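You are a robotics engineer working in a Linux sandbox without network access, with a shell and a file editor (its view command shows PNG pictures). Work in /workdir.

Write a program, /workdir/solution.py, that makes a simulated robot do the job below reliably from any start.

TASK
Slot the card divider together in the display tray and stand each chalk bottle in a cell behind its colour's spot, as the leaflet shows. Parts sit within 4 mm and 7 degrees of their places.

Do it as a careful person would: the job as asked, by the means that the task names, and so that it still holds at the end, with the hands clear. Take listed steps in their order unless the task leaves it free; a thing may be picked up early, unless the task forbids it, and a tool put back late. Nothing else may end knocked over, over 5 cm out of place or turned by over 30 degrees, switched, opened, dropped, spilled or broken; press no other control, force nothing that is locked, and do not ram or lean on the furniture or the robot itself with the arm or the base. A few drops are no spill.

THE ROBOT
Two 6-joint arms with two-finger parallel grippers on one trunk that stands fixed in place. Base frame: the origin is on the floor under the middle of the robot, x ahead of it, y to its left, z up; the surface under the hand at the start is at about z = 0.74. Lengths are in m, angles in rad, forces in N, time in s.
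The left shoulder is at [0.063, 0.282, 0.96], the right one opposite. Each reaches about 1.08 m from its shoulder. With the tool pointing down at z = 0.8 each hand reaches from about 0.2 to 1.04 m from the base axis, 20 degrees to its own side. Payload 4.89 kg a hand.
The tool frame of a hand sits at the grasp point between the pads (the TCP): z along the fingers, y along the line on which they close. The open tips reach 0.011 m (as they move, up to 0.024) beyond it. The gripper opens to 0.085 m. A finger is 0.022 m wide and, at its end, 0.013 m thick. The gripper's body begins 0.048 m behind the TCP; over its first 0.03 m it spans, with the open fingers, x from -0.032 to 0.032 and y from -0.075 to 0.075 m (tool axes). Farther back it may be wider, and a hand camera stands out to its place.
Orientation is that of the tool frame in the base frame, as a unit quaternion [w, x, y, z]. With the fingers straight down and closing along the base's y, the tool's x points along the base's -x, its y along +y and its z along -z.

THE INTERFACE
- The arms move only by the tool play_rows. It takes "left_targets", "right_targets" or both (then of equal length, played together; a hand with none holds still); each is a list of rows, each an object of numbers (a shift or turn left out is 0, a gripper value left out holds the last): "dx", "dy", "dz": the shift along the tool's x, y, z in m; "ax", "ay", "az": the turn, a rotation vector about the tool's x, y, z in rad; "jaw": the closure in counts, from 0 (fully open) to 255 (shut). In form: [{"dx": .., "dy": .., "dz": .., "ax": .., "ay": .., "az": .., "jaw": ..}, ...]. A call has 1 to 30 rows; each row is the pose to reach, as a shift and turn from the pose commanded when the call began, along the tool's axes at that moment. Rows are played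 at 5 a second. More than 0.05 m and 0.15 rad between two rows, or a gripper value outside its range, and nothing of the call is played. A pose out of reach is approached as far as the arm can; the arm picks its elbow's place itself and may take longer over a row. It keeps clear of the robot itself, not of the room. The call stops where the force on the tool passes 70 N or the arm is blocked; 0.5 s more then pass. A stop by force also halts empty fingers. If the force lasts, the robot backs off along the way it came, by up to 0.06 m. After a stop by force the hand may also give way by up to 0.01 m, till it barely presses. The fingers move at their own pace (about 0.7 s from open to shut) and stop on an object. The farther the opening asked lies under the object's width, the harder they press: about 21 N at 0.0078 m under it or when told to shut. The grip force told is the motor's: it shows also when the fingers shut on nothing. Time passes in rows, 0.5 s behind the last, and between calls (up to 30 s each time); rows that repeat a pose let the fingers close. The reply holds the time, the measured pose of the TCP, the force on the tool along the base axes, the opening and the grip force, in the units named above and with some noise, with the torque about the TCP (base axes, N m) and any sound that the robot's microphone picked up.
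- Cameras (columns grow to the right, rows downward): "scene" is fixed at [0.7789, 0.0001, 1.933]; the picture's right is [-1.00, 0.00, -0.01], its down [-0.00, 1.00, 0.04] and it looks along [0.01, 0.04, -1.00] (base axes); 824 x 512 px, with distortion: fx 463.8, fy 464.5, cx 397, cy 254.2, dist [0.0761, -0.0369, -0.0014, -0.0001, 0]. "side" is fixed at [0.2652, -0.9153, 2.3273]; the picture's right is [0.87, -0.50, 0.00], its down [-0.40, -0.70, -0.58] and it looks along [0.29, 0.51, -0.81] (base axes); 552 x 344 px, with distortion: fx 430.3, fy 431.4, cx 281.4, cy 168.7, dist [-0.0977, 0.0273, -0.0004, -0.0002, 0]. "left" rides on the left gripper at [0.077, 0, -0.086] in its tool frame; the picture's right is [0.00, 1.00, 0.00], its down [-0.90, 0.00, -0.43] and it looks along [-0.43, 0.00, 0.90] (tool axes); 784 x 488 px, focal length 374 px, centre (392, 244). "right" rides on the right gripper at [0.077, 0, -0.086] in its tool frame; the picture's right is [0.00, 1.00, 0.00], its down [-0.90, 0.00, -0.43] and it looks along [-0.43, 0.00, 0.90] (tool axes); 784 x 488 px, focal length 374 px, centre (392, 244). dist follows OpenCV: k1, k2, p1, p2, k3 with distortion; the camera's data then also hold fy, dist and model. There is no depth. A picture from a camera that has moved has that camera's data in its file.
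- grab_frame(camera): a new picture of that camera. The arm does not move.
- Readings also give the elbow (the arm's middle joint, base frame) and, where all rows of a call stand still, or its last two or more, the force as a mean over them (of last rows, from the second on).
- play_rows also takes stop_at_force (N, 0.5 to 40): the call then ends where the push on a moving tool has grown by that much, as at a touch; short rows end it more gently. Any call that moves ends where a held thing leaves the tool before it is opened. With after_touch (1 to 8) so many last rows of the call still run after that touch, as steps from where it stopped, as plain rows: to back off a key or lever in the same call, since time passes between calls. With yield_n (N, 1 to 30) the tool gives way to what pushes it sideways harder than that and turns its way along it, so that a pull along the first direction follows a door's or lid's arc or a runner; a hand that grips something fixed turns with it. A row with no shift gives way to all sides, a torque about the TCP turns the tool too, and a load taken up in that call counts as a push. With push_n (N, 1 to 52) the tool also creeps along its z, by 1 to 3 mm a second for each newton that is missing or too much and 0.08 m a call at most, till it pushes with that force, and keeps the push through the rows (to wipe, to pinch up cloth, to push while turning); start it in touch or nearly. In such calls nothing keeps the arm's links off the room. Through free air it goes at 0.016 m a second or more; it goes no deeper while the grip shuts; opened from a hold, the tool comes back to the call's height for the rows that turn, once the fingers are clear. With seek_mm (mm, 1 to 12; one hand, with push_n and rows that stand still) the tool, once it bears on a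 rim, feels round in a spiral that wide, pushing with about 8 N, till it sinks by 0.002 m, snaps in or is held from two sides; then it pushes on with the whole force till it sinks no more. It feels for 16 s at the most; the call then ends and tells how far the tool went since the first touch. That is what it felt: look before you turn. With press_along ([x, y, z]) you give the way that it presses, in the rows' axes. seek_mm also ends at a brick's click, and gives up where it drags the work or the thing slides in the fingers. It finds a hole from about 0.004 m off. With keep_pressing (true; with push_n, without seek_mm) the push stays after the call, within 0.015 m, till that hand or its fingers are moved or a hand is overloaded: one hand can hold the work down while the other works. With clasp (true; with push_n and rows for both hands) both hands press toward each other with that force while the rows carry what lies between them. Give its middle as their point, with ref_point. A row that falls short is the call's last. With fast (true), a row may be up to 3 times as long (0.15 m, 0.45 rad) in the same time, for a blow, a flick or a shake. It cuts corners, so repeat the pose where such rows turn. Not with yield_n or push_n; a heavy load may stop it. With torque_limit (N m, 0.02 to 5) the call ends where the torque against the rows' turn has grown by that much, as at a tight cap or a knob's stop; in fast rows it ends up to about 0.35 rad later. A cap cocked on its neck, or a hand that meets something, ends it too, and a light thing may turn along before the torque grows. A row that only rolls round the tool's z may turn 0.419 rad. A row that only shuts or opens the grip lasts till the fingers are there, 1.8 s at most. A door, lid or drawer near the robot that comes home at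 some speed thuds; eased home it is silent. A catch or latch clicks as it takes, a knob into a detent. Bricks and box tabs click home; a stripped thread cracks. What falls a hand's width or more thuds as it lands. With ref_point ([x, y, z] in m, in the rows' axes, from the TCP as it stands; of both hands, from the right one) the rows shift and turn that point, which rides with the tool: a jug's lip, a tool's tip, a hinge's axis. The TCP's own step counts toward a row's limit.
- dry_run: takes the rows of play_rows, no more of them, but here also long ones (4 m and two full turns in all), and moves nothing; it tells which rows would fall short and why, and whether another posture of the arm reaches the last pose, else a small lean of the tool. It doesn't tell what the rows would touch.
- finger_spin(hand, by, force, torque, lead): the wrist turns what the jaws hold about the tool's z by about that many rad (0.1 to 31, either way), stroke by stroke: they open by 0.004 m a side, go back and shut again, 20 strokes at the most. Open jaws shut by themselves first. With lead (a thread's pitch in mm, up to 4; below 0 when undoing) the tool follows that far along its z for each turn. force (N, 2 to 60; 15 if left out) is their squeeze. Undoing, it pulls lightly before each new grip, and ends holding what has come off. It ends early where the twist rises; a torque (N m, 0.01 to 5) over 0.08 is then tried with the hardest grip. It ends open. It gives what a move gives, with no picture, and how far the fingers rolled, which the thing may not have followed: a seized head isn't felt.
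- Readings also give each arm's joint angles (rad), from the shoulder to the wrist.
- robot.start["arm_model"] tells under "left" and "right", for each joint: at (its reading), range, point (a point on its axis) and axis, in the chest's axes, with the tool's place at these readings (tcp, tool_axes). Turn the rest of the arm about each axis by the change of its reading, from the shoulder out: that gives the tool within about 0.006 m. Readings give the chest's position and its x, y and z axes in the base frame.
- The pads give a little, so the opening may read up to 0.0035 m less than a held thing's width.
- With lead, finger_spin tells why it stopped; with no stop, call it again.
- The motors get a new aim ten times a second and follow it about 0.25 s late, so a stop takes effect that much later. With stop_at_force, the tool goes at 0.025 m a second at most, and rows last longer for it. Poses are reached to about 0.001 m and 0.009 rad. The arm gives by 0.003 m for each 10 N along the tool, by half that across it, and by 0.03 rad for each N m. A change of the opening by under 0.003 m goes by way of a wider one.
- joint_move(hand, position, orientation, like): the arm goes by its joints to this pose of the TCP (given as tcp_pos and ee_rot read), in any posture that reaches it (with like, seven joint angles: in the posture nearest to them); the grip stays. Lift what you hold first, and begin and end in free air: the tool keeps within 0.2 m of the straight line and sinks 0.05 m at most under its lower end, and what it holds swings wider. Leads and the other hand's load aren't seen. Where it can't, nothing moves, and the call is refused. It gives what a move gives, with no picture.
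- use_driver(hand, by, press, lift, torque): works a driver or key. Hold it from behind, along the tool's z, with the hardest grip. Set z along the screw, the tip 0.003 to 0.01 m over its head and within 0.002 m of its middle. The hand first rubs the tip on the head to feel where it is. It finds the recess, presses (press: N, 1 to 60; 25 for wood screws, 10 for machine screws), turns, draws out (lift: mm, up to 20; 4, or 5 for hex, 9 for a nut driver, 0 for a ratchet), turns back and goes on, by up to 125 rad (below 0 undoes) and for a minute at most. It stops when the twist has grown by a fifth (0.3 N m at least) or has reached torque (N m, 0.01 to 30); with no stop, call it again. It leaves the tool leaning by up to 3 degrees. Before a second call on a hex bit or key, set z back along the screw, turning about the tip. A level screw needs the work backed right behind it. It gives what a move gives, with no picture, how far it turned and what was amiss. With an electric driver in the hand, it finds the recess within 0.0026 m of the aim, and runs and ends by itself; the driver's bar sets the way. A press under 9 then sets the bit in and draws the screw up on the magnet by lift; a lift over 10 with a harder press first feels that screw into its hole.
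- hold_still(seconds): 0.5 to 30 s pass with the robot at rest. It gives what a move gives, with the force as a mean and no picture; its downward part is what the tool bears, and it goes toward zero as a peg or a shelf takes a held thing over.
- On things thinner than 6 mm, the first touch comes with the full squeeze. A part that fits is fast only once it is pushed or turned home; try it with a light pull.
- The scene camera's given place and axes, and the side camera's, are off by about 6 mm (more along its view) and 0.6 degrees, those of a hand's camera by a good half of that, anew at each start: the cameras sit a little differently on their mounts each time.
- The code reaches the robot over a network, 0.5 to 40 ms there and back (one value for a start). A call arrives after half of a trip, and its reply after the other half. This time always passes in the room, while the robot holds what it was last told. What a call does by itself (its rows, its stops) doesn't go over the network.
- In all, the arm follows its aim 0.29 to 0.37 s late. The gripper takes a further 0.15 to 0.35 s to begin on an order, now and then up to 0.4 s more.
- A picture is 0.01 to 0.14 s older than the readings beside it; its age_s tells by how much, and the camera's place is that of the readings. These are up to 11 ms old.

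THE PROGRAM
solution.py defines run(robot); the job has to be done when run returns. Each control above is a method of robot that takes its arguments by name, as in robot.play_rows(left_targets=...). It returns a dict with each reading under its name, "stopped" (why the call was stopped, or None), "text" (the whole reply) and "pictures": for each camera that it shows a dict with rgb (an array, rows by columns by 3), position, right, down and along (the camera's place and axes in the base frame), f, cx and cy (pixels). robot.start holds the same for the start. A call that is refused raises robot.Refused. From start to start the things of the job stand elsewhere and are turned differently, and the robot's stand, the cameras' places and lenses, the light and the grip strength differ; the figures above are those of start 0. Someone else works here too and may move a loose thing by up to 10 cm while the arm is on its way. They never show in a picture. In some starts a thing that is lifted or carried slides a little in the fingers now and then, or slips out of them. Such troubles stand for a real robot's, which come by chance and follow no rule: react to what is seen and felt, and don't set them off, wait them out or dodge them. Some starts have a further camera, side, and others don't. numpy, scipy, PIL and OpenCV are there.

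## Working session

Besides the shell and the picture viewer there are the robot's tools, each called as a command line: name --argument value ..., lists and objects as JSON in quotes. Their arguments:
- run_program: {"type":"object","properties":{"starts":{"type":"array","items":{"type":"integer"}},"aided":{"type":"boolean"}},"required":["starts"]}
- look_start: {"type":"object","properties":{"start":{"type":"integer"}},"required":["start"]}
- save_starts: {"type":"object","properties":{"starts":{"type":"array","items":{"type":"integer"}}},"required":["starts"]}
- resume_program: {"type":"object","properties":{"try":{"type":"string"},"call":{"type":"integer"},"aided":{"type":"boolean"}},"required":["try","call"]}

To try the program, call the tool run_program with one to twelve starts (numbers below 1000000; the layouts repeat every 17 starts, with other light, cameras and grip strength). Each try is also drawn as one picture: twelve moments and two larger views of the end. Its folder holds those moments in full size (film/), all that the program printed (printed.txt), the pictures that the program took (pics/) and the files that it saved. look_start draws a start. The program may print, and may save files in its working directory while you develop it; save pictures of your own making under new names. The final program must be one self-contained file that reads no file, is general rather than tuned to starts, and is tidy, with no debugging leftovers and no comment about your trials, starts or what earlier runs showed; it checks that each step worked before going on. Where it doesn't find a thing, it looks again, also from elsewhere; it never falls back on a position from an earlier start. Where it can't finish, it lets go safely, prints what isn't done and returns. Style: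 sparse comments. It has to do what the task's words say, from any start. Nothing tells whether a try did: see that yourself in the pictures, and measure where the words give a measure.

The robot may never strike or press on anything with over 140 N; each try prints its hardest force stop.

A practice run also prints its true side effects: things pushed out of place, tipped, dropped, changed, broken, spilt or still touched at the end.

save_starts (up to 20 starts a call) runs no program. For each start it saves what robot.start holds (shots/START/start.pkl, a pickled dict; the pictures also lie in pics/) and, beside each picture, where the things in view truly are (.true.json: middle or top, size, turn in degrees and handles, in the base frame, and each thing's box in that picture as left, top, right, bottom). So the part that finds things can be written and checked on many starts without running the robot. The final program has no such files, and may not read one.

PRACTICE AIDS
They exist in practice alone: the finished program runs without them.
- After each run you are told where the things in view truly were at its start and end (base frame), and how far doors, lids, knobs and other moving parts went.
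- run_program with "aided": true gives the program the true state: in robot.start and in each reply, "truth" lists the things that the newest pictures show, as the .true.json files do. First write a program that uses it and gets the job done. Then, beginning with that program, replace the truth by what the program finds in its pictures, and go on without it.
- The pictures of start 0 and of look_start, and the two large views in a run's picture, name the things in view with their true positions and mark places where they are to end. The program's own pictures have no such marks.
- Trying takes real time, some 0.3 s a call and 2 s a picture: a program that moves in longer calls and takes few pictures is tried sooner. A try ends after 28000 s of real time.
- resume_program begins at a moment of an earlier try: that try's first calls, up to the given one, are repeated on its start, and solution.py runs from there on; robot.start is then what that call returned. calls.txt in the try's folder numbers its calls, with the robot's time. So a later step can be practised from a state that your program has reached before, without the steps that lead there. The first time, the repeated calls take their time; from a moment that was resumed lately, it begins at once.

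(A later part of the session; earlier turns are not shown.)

run_program --starts '[13,14,15,16,17,18,19,20,21,22]' --aided true

```text
start 13: the program ran to its end; ended at 722 s after 288 calls; force stops 0; side effects: none; picture: runs/027_start13/film.png
truly, at the start (base frame, m): long divider strip middle [0.853, 0.284, 0.783], turned -91.0 degrees; short divider strip middle [0.688, 0.287, 0.783], turned -91.0 degrees; short divider strip middle [0.743, 0.286, 0.783], turned -91.0 degrees; short divider strip middle [0.798, 0.285, 0.783], turned -91.0 degrees; red chalk bottle middle [0.829, -0.468, 0.795], turned 155.0 degrees; red chalk bottle middle [0.65, -0.475, 0.795], turned 14.0 degrees; yellow chalk bottle middle [0.641, -0.237, 0.795], turned -82.0 degrees; yellow chalk bottle middle [0.893, -0.29, 0.795], turned -135.0 degrees; blue chalk bottle middle [0.733, -0.265, 0.795], turned 54.0 degrees; blue chalk bottle middle [0.757, -0.385, 0.795], turned 82.0 degrees; green chalk bottle middle [0.881, -0.193, 0.795], turned 12.0 degrees; green chalk bottle middle [0.638, -0.313, 0.795], turned -101.0 degrees; grooved block middle [0.771, 0.286, 0.752], turned -91.0 degrees; display tray middle [0.74, -0.05, 0.775], turned -90.0 degrees
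truly, at the end (base frame, m): long divider strip middle [0.741, -0.052, 0.785], turned -90.0 degrees; short divider strip middle [0.74, -0.104, 0.785], turned 180.0 degrees; short divider strip middle [0.742, 0.002, 0.785], turned 0.0 degrees; short divider strip middle [0.741, -0.051, 0.785], turned 0.0 degrees; red chalk bottle middle [0.829, -0.468, 0.795], turned 155.0 degrees; red chalk bottle middle [0.65, -0.475, 0.795], turned 14.0 degrees; yellow chalk bottle middle [0.641, -0.237, 0.795], turned -82.0 degrees; yellow chalk bottle middle [0.893, -0.29, 0.795], turned -135.0 degrees; blue chalk bottle middle [0.733, -0.265, 0.795], turned 54.0 degrees; blue chalk bottle middle [0.757, -0.385, 0.795], turned 82.0 degrees; green chalk bottle middle [0.881, -0.193, 0.795], turned 12.0 degrees; green chalk bottle middle [0.638, -0.313, 0.795], turned -101.0 degrees; grooved block middle [0.77, 0.286, 0.752], turned -91.0 degrees
DROPPED 1
search search plan! push search plan lift over back
The divider is built and all bottles stand in their cells.

start 14: the program ran to its end; ended at 421 s after 176 calls; force stops 0; side effects: none; picture: runs/027_start14/film.png
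truly, at the start (base frame, m): long divider strip middle [0.807, 0.271, 0.783], turned -84.0 degrees; short divider strip middle [0.643, 0.254, 0.783], turned -84.0 degrees; short divider strip middle [0.698, 0.26, 0.783], turned -84.0 degrees; short divider strip middle [0.752, 0.266, 0.783], turned -84.0 degrees; red chalk bottle middle [0.78, -0.472, 0.795], turned 178.0 degrees; red chalk bottle middle [0.646, -0.457, 0.795], turned 16.0 degrees; yellow chalk bottle middle [0.614, -0.25, 0.795], turned -92.0 degrees; yellow chalk bottle middle [0.939, -0.318, 0.795], turned -147.0 degrees; blue chalk bottle middle [0.753, -0.256, 0.795], turned 63.0 degrees; blue chalk bottle middle [0.839, -0.394, 0.795], turned 65.0 degrees; green chalk bottle middle [0.735, -0.342, 0.795], turned 175.0 degrees; green chalk bottle middle [0.654, -0.346, 0.795], turned -30.0 degrees; grooved block middle [0.725, 0.263, 0.752], turned -84.0 degrees; display tray middle [0.74, -0.05, 0.775], turned -90.0 degrees
truly, at the end (base frame, m): long divider strip middle [0.738, -0.049, 0.785], turned -90.0 degrees; short divider strip middle [0.739, 0.004, 0.785], turned 0.0 degrees; short divider strip middle [0.739, -0.049, 0.785], turned 0.0 degrees; short divider strip middle [0.739, -0.102, 0.785], turned 0.0 degrees; red chalk bottle middle [0.78, -0.472, 0.795], turned 178.0 degrees; red chalk bottle middle [0.646, -0.457, 0.795], turned 16.0 degrees; yellow chalk bottle middle [0.614, -0.25, 0.795], turned -92.0 degrees; yellow chalk bottle middle [0.939, -0.318, 0.795], turned -147.0 degrees; blue chalk bottle middle [0.753, -0.256, 0.795], turned 63.0 degrees; blue chalk bottle middle [0.839, -0.394, 0.795], turned 65.0 degrees; green chalk bottle middle [0.735, -0.342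, 0.795], turned 175.0 degrees; green chalk bottle middle [0.654, -0.346, 0.795], turned -30.0 degrees; grooved block middle [0.723, 0.262, 0.752], turned -84.0 degrees
DROPPED 3
search
The divider is built and all bottles stand in their cells.

start 15: the program ran to its end; ended at 678 s after 277 calls; force stops 0; side effects: none; picture: runs/027_start15/film.png
truly, at the start (base frame, m): long divider strip middle [0.789, 0.154, 0.783], turned -119.0 degrees; short divider strip middle [0.645, 0.236, 0.783], turned -119.0 degrees; short divider strip middle [0.693, 0.209, 0.783], turned -119.0 degrees; short divider strip middle [0.741, 0.181, 0.783], turned -119.0 degrees; red chalk bottle middle [0.788, -0.55, 0.795], turned 157.0 degrees; red chalk bottle middle [0.696, -0.542, 0.795], turned -30.0 degrees; yellow chalk bottle middle [0.622, -0.338, 0.795], turned -109.0 degrees; yellow chalk bottle middle [0.92, -0.477, 0.795], turned -105.0 degrees; blue chalk bottle middle [0.76, -0.357, 0.795], turned 58.0 degrees; blue chalk bottle middle [0.733, -0.464, 0.795], turned 101.0 degrees; green chalk bottle middle [0.836, -0.359, 0.795], turned -157.0 degrees; green chalk bottle middle [0.629, -0.439, 0.795], turned -27.0 degrees; grooved block middle [0.717, 0.195, 0.752], turned -119.0 degrees; display tray middle [0.74, -0.15, 0.775], turned -90.0 degrees
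truly, at the end (base frame, m): long divider strip middle [0.74, -0.149, 0.785], turned -90.0 degrees; short divider strip middle [0.74, -0.096, 0.785], turned 0.0 degrees; short divider strip middle [0.74, -0.149, 0.785], turned 0.0 degrees; short divider strip middle [0.74, -0.203, 0.785], turned 0.0 degrees; red chalk bottle middle [0.788, -0.55, 0.795], turned 157.0 degrees; red chalk bottle middle [0.696, -0.542, 0.795], turned -30.0 degrees; yellow chalk bottle middle [0.622, -0.338, 0.795], turned -109.0 degrees; yellow chalk bottle middle [0.92, -0.477, 0.795], turned -105.0 degrees; blue chalk bottle middle [0.76, -0.357, 0.795], turned 58.0 degrees; blue chalk bottle middle [0.733, -0.464, 0.795], turned 101.0 degrees; green chalk bottle middle [0.836, -0.359, 0.795], turned -157.0 degrees; green chalk bottle middle [0.629, -0.439, 0.795], turned -27.0 degrees; grooved block middle [0.717, 0.195, 0.752], turned -119.0 degrees; display tray middle [0.74, -0.15, 0.775], turned -90.0 degrees
DROPPED 2
search plan lift over back
Not finished: the divider doesn't sit true in the tray. Still to place: 8 of the 8 bottles.

start 16: the program ran to its end; ended at 534 s after 217 calls; force stops 0; side effects: none; picture: runs/027_start16/film.png
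truly, at the start (base frame, m): long divider strip middle [0.899, 0.194, 0.783], turned -68.0 degrees; short divider strip middle [0.746, 0.133, 0.783], turned -68.0 degrees; short divider strip middle [0.797, 0.153, 0.783], turned -68.0 degrees; short divider strip middle [0.848, 0.173, 0.783], turned -68.0 degrees; red chalk bottle middle [0.743, -0.529, 0.795], turned 159.0 degrees; red chalk bottle middle [0.661, -0.52, 0.795], turned 14.0 degrees; yellow chalk bottle middle [0.655, -0.333, 0.795], turned 27.0 degrees; yellow chalk bottle middle [0.878, -0.447, 0.795], turned -149.0 degrees; blue chalk bottle middle [0.743, -0.307, 0.795], turned 119.0 degrees; blue chalk bottle middle [0.733, -0.416, 0.795], turned 90.0 degrees; green chalk bottle middle [0.905, -0.302, 0.795], turned 167.0 degrees; green chalk bottle middle [0.636, -0.43, 0.795], turned -36.0 degrees; display tray middle [0.74, -0.1, 0.775], turned -90.0 degrees
truly, at the end (base frame, m): long divider strip middle [0.739, -0.101, 0.785], turned -90.0 degrees; short divider strip middle [0.739, -0.047, 0.785], turned 0.0 degrees; short divider strip middle [0.739, -0.1, 0.785], turned 0.0 degrees; short divider strip middle [0.74, -0.154, 0.785], turned -180.0 degrees; red chalk bottle middle [0.743, -0.529, 0.795], turned 159.0 degrees; red chalk bottle middle [0.661, -0.52, 0.795], turned 14.0 degrees; yellow chalk bottle middle [0.655, -0.333, 0.795], turned 27.0 degrees; yellow chalk bottle middle [0.878, -0.447, 0.795], turned -149.0 degrees; blue chalk bottle middle [0.743, -0.307, 0.795], turned 119.0 degrees; blue chalk bottle middle [0.733, -0.416, 0.795], turned 90.0 degrees; green chalk bottle middle [0.905, -0.302, 0.795], turned 167.0 degrees; green chalk bottle middle [0.636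, -0.43, 0.795], turned -36.0 degrees
DROPPED 3
search plan lift over back
The divider is built and all bottles stand in their cells.

start 17: the program ran to its end; ended at 689 s after 284 calls; force stops 0; side effects: none; picture: runs/027_start17/film.png
truly, at the start (base frame, m): long divider strip middle [0.95, 0.401, 0.783], turned -74.0 degrees; short divider strip middle [0.791, 0.357, 0.783], turned -74.0 degrees; short divider strip middle [0.844, 0.372, 0.783], turned -74.0 degrees; short divider strip middle [0.897, 0.387, 0.783], turned -74.0 degrees; red chalk bottle middle [0.751, -0.365, 0.795], turned 135.0 degrees; red chalk bottle middle [0.617, -0.384, 0.795], turned -5.0 degrees; yellow chalk bottle middle [0.646, -0.158, 0.795], turned -86.0 degrees; yellow chalk bottle middle [0.963, -0.206, 0.795], turned -125.0 degrees; blue chalk bottle middle [0.875, -0.09, 0.795], turned 41.0 degrees; blue chalk bottle middle [0.819, -0.276, 0.795], turned 127.0 degrees; green chalk bottle middle [0.751, -0.159, 0.795], turned -50.0 degrees; green chalk bottle middle [0.66, -0.237, 0.795], turned -16.0 degrees; display tray middle [0.74, 0.05, 0.775], turned -90.0 degrees
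truly, at the end (base frame, m): long divider strip middle [0.741, 0.049, 0.785], turned -90.0 degrees; short divider strip middle [0.741, -0.004, 0.785], turned 0.0 degrees; short divider strip middle [0.742, 0.049, 0.785], turned 0.0 degrees; short divider strip middle [0.742, 0.101, 0.785], turned 0.0 degrees; red chalk bottle middle [0.751, -0.365, 0.795], turned 135.0 degrees; red chalk bottle middle [0.617, -0.384, 0.795], turned -5.0 degrees; yellow chalk bottle middle [0.646, -0.158, 0.795], turned -86.0 degrees; yellow chalk bottle middle [0.963, -0.206, 0.795], turned -125.0 degrees; blue chalk bottle middle [0.875, -0.09, 0.795], turned 41.0 degrees; blue chalk bottle middle [0.819, -0.276, 0.795], turned 127.0 degrees; green chalk bottle middle [0.751, -0.159, 0.795], turned -50.0 degrees; green chalk bottle middle [0.66, -0.237, 0.795], turned -16.0 degrees; grooved block middle [0.87, 0.379, 0.752], turned -74.0 degrees
DROPPED 1
search search plan lift over back
The divider is built and all bottles stand in their cells.

start 18: the program ran to its end; ended at 538 s after 216 calls; force stops 0; side effects: none; picture: runs/027_start18/film.png
truly, at the start (base frame, m): long divider strip middle [0.804, 0.282, 0.783], turned -70.0 degrees; short divider strip middle [0.649, 0.226, 0.783], turned -70.0 degrees; short divider strip middle [0.701, 0.245, 0.783], turned -70.0 degrees; short divider strip middle [0.753, 0.264, 0.783], turned -70.0 degrees; red chalk bottle middle [0.805, -0.486, 0.795], turned 174.0 degrees; red chalk bottle middle [0.64, -0.518, 0.795], turned -18.0 degrees; yellow chalk bottle middle [0.638, -0.305, 0.795], turned -62.0 degrees; yellow chalk bottle middle [0.948, -0.377, 0.795], turned -119.0 degrees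; blue chalk bottle middle [0.719, -0.317, 0.795], turned 34.0 degrees; blue chalk bottle middle [0.858, -0.416, 0.795], turned 78.0 degrees; green chalk bottle middle [0.901, -0.252, 0.795], turned 160.0 degrees; green chalk bottle middle [0.737, -0.398, 0.795], turned -14.0 degrees; display tray middle [0.74, -0.1, 0.775], turned -90.0 degrees; grooved block middle [0.727, 0.254, 0.752], turned -70.0 degrees
truly, at the end (base frame, m): long divider strip middle [0.74, -0.101, 0.785], turned -90.0 degrees; short divider strip middle [0.74, -0.047, 0.785], turned 0.0 degrees; short divider strip middle [0.74, -0.1, 0.785], turned -180.0 degrees; short divider strip middle [0.74, -0.154, 0.785], turned 0.0 degrees; red chalk bottle middle [0.805, -0.486, 0.795], turned 174.0 degrees; red chalk bottle middle [0.64, -0.518, 0.795], turned -18.0 degrees; yellow chalk bottle middle [0.638, -0.305, 0.795], turned -62.0 degrees; yellow chalk bottle middle [0.948, -0.377, 0.795], turned -119.0 degrees; blue chalk bottle middle [0.719, -0.317, 0.795], turned 34.0 degrees; blue chalk bottle middle [0.858, -0.416, 0.795], turned 78.0 degrees; green chalk bottle middle [0.901, -0.252, 0.795], turned 160.0 degrees; green chalk bottle middle [0.737, -0.398, 0.795], turned -14.0 degrees; grooved block middle [0.726, 0.254, 0.752], turned -70.0 degrees
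DROPPED 2
search plan lift over back
The divider is built and all bottles stand in their cells.

start 19: the program ran to its end; ended at 633 s after 250 calls; force stops 0; side effects: none; picture: runs/027_start19/film.png
truly, at the start (base frame, m): long divider strip middle [0.942, 0.278, 0.783], turned -107.0 degrees; short divider strip middle [0.784, 0.326, 0.783], turned -107.0 degrees; short divider strip middle [0.837, 0.31, 0.783], turned -107.0 degrees; short divider strip middle [0.889, 0.294, 0.783], turned -107.0 degrees; red chalk bottle middle [0.794, -0.386, 0.795], turned 148.0 degrees; red chalk bottle middle [0.678, -0.389, 0.795], turned -8.0 degrees; yellow chalk bottle middle [0.71, -0.222, 0.795], turned -87.0 degrees; yellow chalk bottle middle [0.883, -0.358, 0.795], turned -95.0 degrees; blue chalk bottle middle [0.79, -0.229, 0.795], turned 46.0 degrees; blue chalk bottle middle [0.777, -0.309, 0.795], turned 93.0 degrees; green chalk bottle middle [0.922, -0.219, 0.795], turned -149.0 degrees; green chalk bottle middle [0.673, -0.304, 0.795], turned -15.0 degrees; grooved block middle [0.863, 0.302, 0.752], turned -107.0 degrees; display tray middle [0.79, 0.0, 0.775], turned -90.0 degrees
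truly, at the end (base frame, m): long divider strip middle [0.789, -0.001, 0.785], turned 90.0 degrees; short divider strip middle [0.789, 0.052, 0.785], turned 0.0 degrees; short divider strip middle [0.789, -0.054, 0.785], turned 0.0 degrees; short divider strip middle [0.789, -0.001, 0.785], turned 0.0 degrees; red chalk bottle middle [0.794, -0.386, 0.795], turned 148.0 degrees; red chalk bottle middle [0.678, -0.389, 0.795], turned -8.0 degrees; yellow chalk bottle middle [0.71, -0.222, 0.795], turned -87.0 degrees; yellow chalk bottle middle [0.883, -0.358, 0.795], turned -95.0 degrees; blue chalk bottle middle [0.79, -0.229, 0.795], turned 46.0 degrees; blue chalk bottle middle [0.777, -0.309, 0.795], turned 93.0 degrees; green chalk bottle middle [0.922, -0.219, 0.795], turned -149.0 degrees; green chalk bottle middle [0.673, -0.304, 0.795], turned -15.0 degrees; grooved block middle [0.863, 0.302, 0.752], turned -107.0 degrees
DROPPED 2
search plan! search plan lift over back
The divider is built and all bottles stand in their cells.

start 20: the program ran to its end; ended at 537 s after 215 calls; force stops 0; side effects: none; picture: runs/027_start20/film.png
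truly, at the start (base frame, m): long divider strip middle [0.902, 0.225, 0.783], turned -98.0 degrees; short divider strip middle [0.738, 0.248, 0.783], turned -98.0 degrees; short divider strip middle [0.793, 0.24, 0.783], turned -98.0 degrees; short divider strip middle [0.847, 0.233, 0.783], turned -98.0 degrees; red chalk bottle middle [0.83, -0.497, 0.795], turned 123.0 degrees; red chalk bottle middle [0.725, -0.486, 0.795], turned 19.0 degrees; yellow chalk bottle middle [0.729, -0.329, 0.795], turned -81.0 degrees; yellow chalk bottle middle [0.962, -0.422, 0.795], turned -146.0 degrees; blue chalk bottle middle [0.912, -0.257, 0.795], turned -177.0 degrees; blue chalk bottle middle [0.799, -0.369, 0.795], turned 95.0 degrees; green chalk bottle middle [0.892, -0.335, 0.795], turned -159.0 degrees; green chalk bottle middle [0.73, -0.401, 0.795], turned -25.0 degrees; display tray middle [0.79, -0.1, 0.775], turned -90.0 degrees
truly, at the end (base frame, m): long divider strip middle [0.789, -0.1, 0.785], turned -90.0 degrees; short divider strip middle [0.789, -0.048, 0.785], turned -1.0 degrees; short divider strip middle [0.789, -0.1, 0.785], turned 0.0 degrees; short divider strip middle [0.789, -0.153, 0.785], turned 0.0 degrees; red chalk bottle middle [0.83, -0.497, 0.795], turned 123.0 degrees; red chalk bottle middle [0.725, -0.486, 0.795], turned 19.0 degrees; yellow chalk bottle middle [0.729, -0.329, 0.795], turned -81.0 degrees; yellow chalk bottle middle [0.962, -0.422, 0.795], turned -146.0 degrees; blue chalk bottle middle [0.912, -0.257, 0.795], turned -177.0 degrees; blue chalk bottle middle [0.799, -0.369, 0.795], turned 95.0 degrees; green chalk bottle middle [0.892, -0.335, 0.795], turned -159.0 degrees; green chalk bottle middle [0.73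, -0.401, 0.795], turned -25.0 degrees; grooved block middle [0.82, 0.236, 0.752], turned -98.0 degrees
DROPPED 2
search plan lift over back
The divider is built and all bottles stand in their cells.

start 21: the program ran to its end; ended at 554 s after 213 calls; force stops 0; side effects: none; picture: runs/027_start21/film.png
truly, at the start (base frame, m): long divider strip middle [0.869, 0.178, 0.783], turned -104.0 degrees; short divider strip middle [0.709, 0.219, 0.783], turned -104.0 degrees; short divider strip middle [0.762, 0.205, 0.783], turned -104.0 degrees; short divider strip middle [0.816, 0.192, 0.783], turned -104.0 degrees; red chalk bottle middle [0.827, -0.587, 0.795], turned 133.0 degrees; red chalk bottle middle [0.719, -0.582, 0.795], turned 10.0 degrees; yellow chalk bottle middle [0.658, -0.359, 0.795], turned -52.0 degrees; yellow chalk bottle middle [0.868, -0.497, 0.795], turned -105.0 degrees; blue chalk bottle middle [0.735, -0.385, 0.795], turned 75.0 degrees; blue chalk bottle middle [0.777, -0.475, 0.795], turned 90.0 degrees; green chalk bottle middle [0.923, -0.314, 0.795], turned 93.0 degrees; green chalk bottle middle [0.638, -0.446, 0.795], turned -147.0 degrees; grooved block middle [0.789, 0.198, 0.752], turned -104.0 degrees; display tray middle [0.74, -0.15, 0.775], turned -90.0 degrees
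truly, at the end (base frame, m): long divider strip middle [0.739, -0.151, 0.785], turned -90.0 degrees; short divider strip middle [0.739, -0.098, 0.785], turned 0.0 degrees; short divider strip middle [0.739, -0.151, 0.785], turned -180.0 degrees; short divider strip middle [0.74, -0.203, 0.785], turned 0.0 degrees; red chalk bottle middle [0.827, -0.587, 0.795], turned 133.0 degrees; red chalk bottle middle [0.719, -0.582, 0.795], turned 10.0 degrees; yellow chalk bottle middle [0.658, -0.359, 0.795], turned -52.0 degrees; yellow chalk bottle middle [0.868, -0.497, 0.795], turned -105.0 degrees; blue chalk bottle middle [0.735, -0.385, 0.795], turned 75.0 degrees; blue chalk bottle middle [0.777, -0.475, 0.795], turned 90.0 degrees; green chalk bottle middle [0.923, -0.314, 0.795], turned 93.0 degrees; green chalk bottle middle [0.638, -0.446, 0.795], turned -147.0 degrees; grooved block middle [0.789, 0.198, 0.752], turned -104.0 degrees; display tray middle [0.74, -0.151, 0.775], turned -90.0 degrees
DROPPED 2
search plan lift over back
The divider is built and all bottles stand in their cells.

start 22: the program ran to its end; ended at 608 s after 242 calls; force stops 0; side effects: none; picture: runs/027_start22/film.png
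truly, at the start (base frame, m): long divider strip middle [0.937, 0.11, 0.783], turned -97.0 degrees; short divider strip middle [0.774, 0.131, 0.783], turned -97.0 degrees; short divider strip middle [0.828, 0.124, 0.783], turned -97.0 degrees; short divider strip middle [0.883, 0.117, 0.783], turned -97.0 degrees; red chalk bottle middle [0.801, -0.5, 0.795], turned 147.0 degrees; red chalk bottle middle [0.634, -0.527, 0.795], turned 25.0 degrees; yellow chalk bottle middle [0.621, -0.295, 0.795], turned -64.0 degrees; yellow chalk bottle middle [0.908, -0.302, 0.795], turned -72.0 degrees; blue chalk bottle middle [0.718, -0.301, 0.795], turned 44.0 degrees; blue chalk bottle middle [0.805, -0.402, 0.795], turned 77.0 degrees; green chalk bottle middle [0.821, -0.299, 0.795], turned -143.0 degrees; green chalk bottle middle [0.666, -0.387, 0.795], turned -29.0 degrees; display tray middle [0.74, -0.1, 0.775], turned -90.0 degrees; grooved block middle [0.856, 0.12, 0.752], turned -97.0 degrees
truly, at the end (base frame, m): long divider strip middle [0.739, -0.1, 0.785], turned -90.0 degrees; short divider strip middle [0.739, -0.154, 0.785], turned 0.0 degrees; short divider strip middle [0.739, -0.047, 0.785], turned 0.0 degrees; short divider strip middle [0.739, -0.101, 0.785], turned 0.0 degrees; red chalk bottle middle [0.801, -0.5, 0.795], turned 147.0 degrees; red chalk bottle middle [0.634, -0.527, 0.795], turned 25.0 degrees; yellow chalk bottle middle [0.621, -0.295, 0.795], turned -64.0 degrees; yellow chalk bottle middle [0.908, -0.302, 0.795], turned -72.0 degrees; blue chalk bottle middle [0.718, -0.301, 0.795], turned 44.0 degrees; blue chalk bottle middle [0.805, -0.402, 0.795], turned 77.0 degrees; green chalk bottle middle [0.821, -0.299,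 0.795], turned -143.0 degrees; green chalk bottle middle [0.666, -0.387, 0.795], turned -29.0 degrees
DROPPED 1
search search plan lift over back
The divider is built and all bottles stand in their cells.
```

```bash
cd /workdir; wc -l src/*.py; cat build.sh; ls runs | tail -5; grep -n "STRIP\|true_up\|>>\|<<" runs/027_start15/log.txt | tail -40; ls runs/027_start15 | head -50
```

```text
  146 src/a_base.py
  216 src/b_view.py
  109 src/c_tray.py
   91 src/d_strips.py
  106 src/e_bottles.py
  162 src/f_strays.py
  223 src/g_hand.py
  670 src/h_job.py
 1723 total
#!/bin/sh
cd /workdir; cat src/[a-z]_*.py > solution.py
[ "$1" = dev ] && cat dev/wrap.py >> solution.py
[ -n "$2" ] && cat dev/$2.py >> solution.py
python3 -m pyflakes solution.py 2>/dev/null; python3 -c "import solution"
027_start18
027_start19
027_start20
027_start21
027_start22
8:STRIP None [  1.1   0.7   0.  -89.7  -0.1] true (array([0.1, 1.1, 0.1]), -90.0, 0)
17:STRIP None [  0.1   0.8   0.5 -89.8   0.2] true (array([0.1, 1.1, 0.1]), -90.0, 0)
23:>> search_strip call 101 (Strip(101 mid [ 0.74   -0.1494  0.7849] yaw 0 pitch 0 tilt 0), [0.7131 0.0486 0.9169])
24:<< search_strip call 131 Strip(101 mid [0.7444 0.0587 0.7544] yaw -60 pitch -7 tilt 79) [('long ', [0.74, -0.149, 0.785], -90.0, 0), ('short', [0.74, -0.096, 0.785], 0.0, 0), ('short', [0.744, 0.058, 0.754], -60.0, 78), ('short', [0.741, 0.182, 0.783], -119.0, 0)]
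25:>> plan_lift call 131 (Strip(101 mid [0.7444 0.0587 0.7544] yaw -60 pitch -7 tilt 79), array)
26:<< plan_lift call 131 (([0.7422 0.0549 0.7731], R[-60.  -7.  11.], (0.078, 0.07)), (([0.7269 0.0757 0.9677], R[-145.   30.   35.]), Strip(101 mid [0.7269 0.0622 0.9541] yaw -145 pitch 30 tilt 60), ([ 0.048  -0.     -0.0065], R[180.  45.   0.]))) [('long ', [0.74, -0.149, 0.785], -90.0, 0), ('short', [0.74, -0.096, 0.785], 0.0, 0), ('short', [0.744, 0.058, 0.754], -60.0, 78), ('short', [0.741, 0.182, 0.783], -119.0, 0)]
27:>> lift_stray call 131 ([0.7422 0.0549 0.7731], R[-60.  -7.  11.], (0.078, 0.07))
31:<< lift_stray call 138 True [('long ', [0.74, -0.149, 0.785], -90.0, 0), ('short', [0.74, -0.096, 0.785], 0.0, 0), ('short', [0.745, 0.059, 0.986], -60.0, 77), ('short', [0.741, 0.182, 0.783], -119.0, 0)]
32:>> hand_over call 140 (Strip(101 mid [0.7269 0.0622 0.9541] yaw -145 pitch 30 tilt 60), ([ 0.048  -0.     -0.0065], R[180.  45.   0.]))
35:<< hand_over call 155 True [('long ', [0.74, -0.149, 0.785], -90.0, 0), ('short', [0.74, -0.096, 0.785], 0.0, 0), ('short', [0.728, 0.061, 0.952], -144.0, 60), ('short', [0.741, 0.182, 0.783], -119.0, 0)]
36:>> hand_back call 155 (Strip(101 mid [0.7269 0.0622 0.9541] yaw -145 pitch 30 tilt 60), ([ 0.048  -0.     -0.0065], R[180.  45.   0.]), Strip(101 mid [ 0.74   -0.1494  0.7849] yaw 0 pitch 0 tilt 0), (0, 10, 15, 20, 25, 30, 35))
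39:<< hand_back call 167 ([ 0.7403 -0.1494  0.8187], R[0. 1. 0.]) [('long ', [0.74, -0.149, 0.785], -90.0, 0), ('short', [0.74, -0.096, 0.785], 0.0, 0), ('short', [0.722, 0.052, 0.946], -105.0, 0), ('short', [0.741, 0.182, 0.783], -119.0, 0)]
46:STRIP None [  0.    1.    1.4 -89.7  -0. ] true (array([0.1, 1.1, 0.1]), -90.0, 0)
55:STRIP None [ -0.2   0.5   3.3 -90.4  -0.3] true (array([ 0.4, -0.7,  0.1]), -90.0, 0)
56:STRIP 1 [-1.7 -0.1  1.1 -0.5 -0.3] true (array([0.3, 0.3, 0.1]), -1.0, 0)
57:STRIP 0 [-1.2 -0.   1.  -0.1 -0.2] true (array([0.4, 0.3, 0.1]), 0.0, 0)
58:STRIP -1 [-1.3 -1.4  0.3  0.3  0.2] true (array([-0.6, -0.7,  0.1]), 0.0, 0)
59:STOP 549.6 true_up_divider/press stopped in row 12 (left hand): the force on the to L [0.7402, -0.0693, 0.8435] R [0.6203, -0.45, 1.0388]
60:STOP 570.0 true_up_divider/press stopped in row 11 (left hand): the force on the to L [0.7401, -0.2202, 0.8458] R [0.6203, -0.45, 1.0388]
61:STRIP None [ -0.1   0.2   3.3 -90.1  -0.7] true (array([0.4, 0.2, 0.1]), -90.0, 0)
62:STRIP 1 [-1.8 -0.   0.5 -0.3 -0.4] true (array([-0.6,  0.2,  0.1]), 0.0, 0)
63:STRIP 0 [-1.4 -0.   0.4  0.  -0.1] true (array([-0.6,  0.2,  0.1]), 0.0, 0)
64:STRIP -1 [-1.3 -1.5 -0.3  0.4  0.3] true (array([-0.5, -0.8,  0.1]), 0.0, 0)
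65:STOP 601.1 true_up_divider/press stopped in row 12 (left hand): the force on the to L [0.74, -0.0695, 0.8436] R [0.6203, -0.45, 1.0388]
66:STRIP None [  0.5   0.4   2.6 -90.   -0.6] true (array([0.3, 0.5, 0.1]), -90.0, 0)
67:STRIP 1 [-1.5  0.   1.5 -0.3 -0.7] true (array([0.2, 0.5, 0.1]), 0.0, 0)
68:STRIP 0 [-1.2  0.5  1.8  0.  -0.3] true (array([0.3, 0.5, 0.1]), 0.0, 0)
69:STRIP -1 [-0.7 -0.9  0.5  0.4  0.5] true (array([ 0.3, -0.5,  0.1]), 0.0, 0)
70:STOP 633.8 true_up_divider/press stopped in row 12 (left hand): the force on the to L [0.7404, -0.0695, 0.8439] R [0.6203, -0.45, 1.0388]
71:STRIP None [ -0.4  -0.5   3.2 -89.6  -0.5] true (array([0.2, 0.3, 0.1]), -90.0, 0)
72:STRIP 1 [-1.2 -0.1  1.  -0.3 -0.9] true (array([0.2, 0.3, 0.1]), 0.0, 0)
73:STRIP 0 [-1.1  0.1  0.6 -0.1 -0.4] true (array([0.2, 0.3, 0.1]), 0.0, 0)
74:STRIP -1 [-1.  -1.5 -0.2  0.5  0.6] true (array([ 0.3, -0.7,  0.1]), 0.0, 0)
75:STOP 667.0 true_up_divider/press stopped in row 12 (left hand): the force on the to L [0.74, -0.0696, 0.8435] R [0.6203, -0.45, 1.0388]
001_right_measure_tray.pkl
002_right_measure_tray.pkl
003_right_measure_tray.pkl
004_right_measure_tray.pkl
005_right_measure_tray.pkl
006_right_measure_tray.pkl
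007_left_measure_tray.pkl
008_left_measure_tray.pkl
009_left_measure_tray.pkl
010_left_measure_tray.pkl
011_left_measure_tray.pkl
012_left_search_block.pkl
013_left_take_strip.pkl
014_left_take_strip.pkl
015_left_set_short_strip.pkl
016_left_take_strip.pkl
017_left_take_strip.pkl
018_left_set_short_strip.pkl
019_left_take_strip.pkl
020_left_take_strip.pkl
021_left_search_strip.pkl
022_left_search_strip.pkl
023_left_search_strip.pkl
024_left_search_strip.pkl
025_left_search_strip.pkl
026_left_search_strip.pkl
027_left_search_strip.pkl
028_left_search_strip.pkl
029_left_search_strip.pkl
030_left_search_strip.pkl
031_right_hand_over.pkl
032_right_hand_over.pkl
033_right_hand_over.pkl
034_left_hand_back.pkl
035_left_hand_back.pkl
036_left_set_short_strip.pkl
037_left_take_strip.pkl
038_left_take_strip.pkl
039_left_true_up_divider.pkl
040_left_true_up_divider.pkl
041_left_true_up_divider.pkl
042_left_true_up_divider.pkl
043_left_true_up_divider.pkl
044_left_true_up_divider.pkl
045_left_true_up_divider.pkl
046_left_true_up_divider.pkl
calls.txt
film
film.png
log.txt
```

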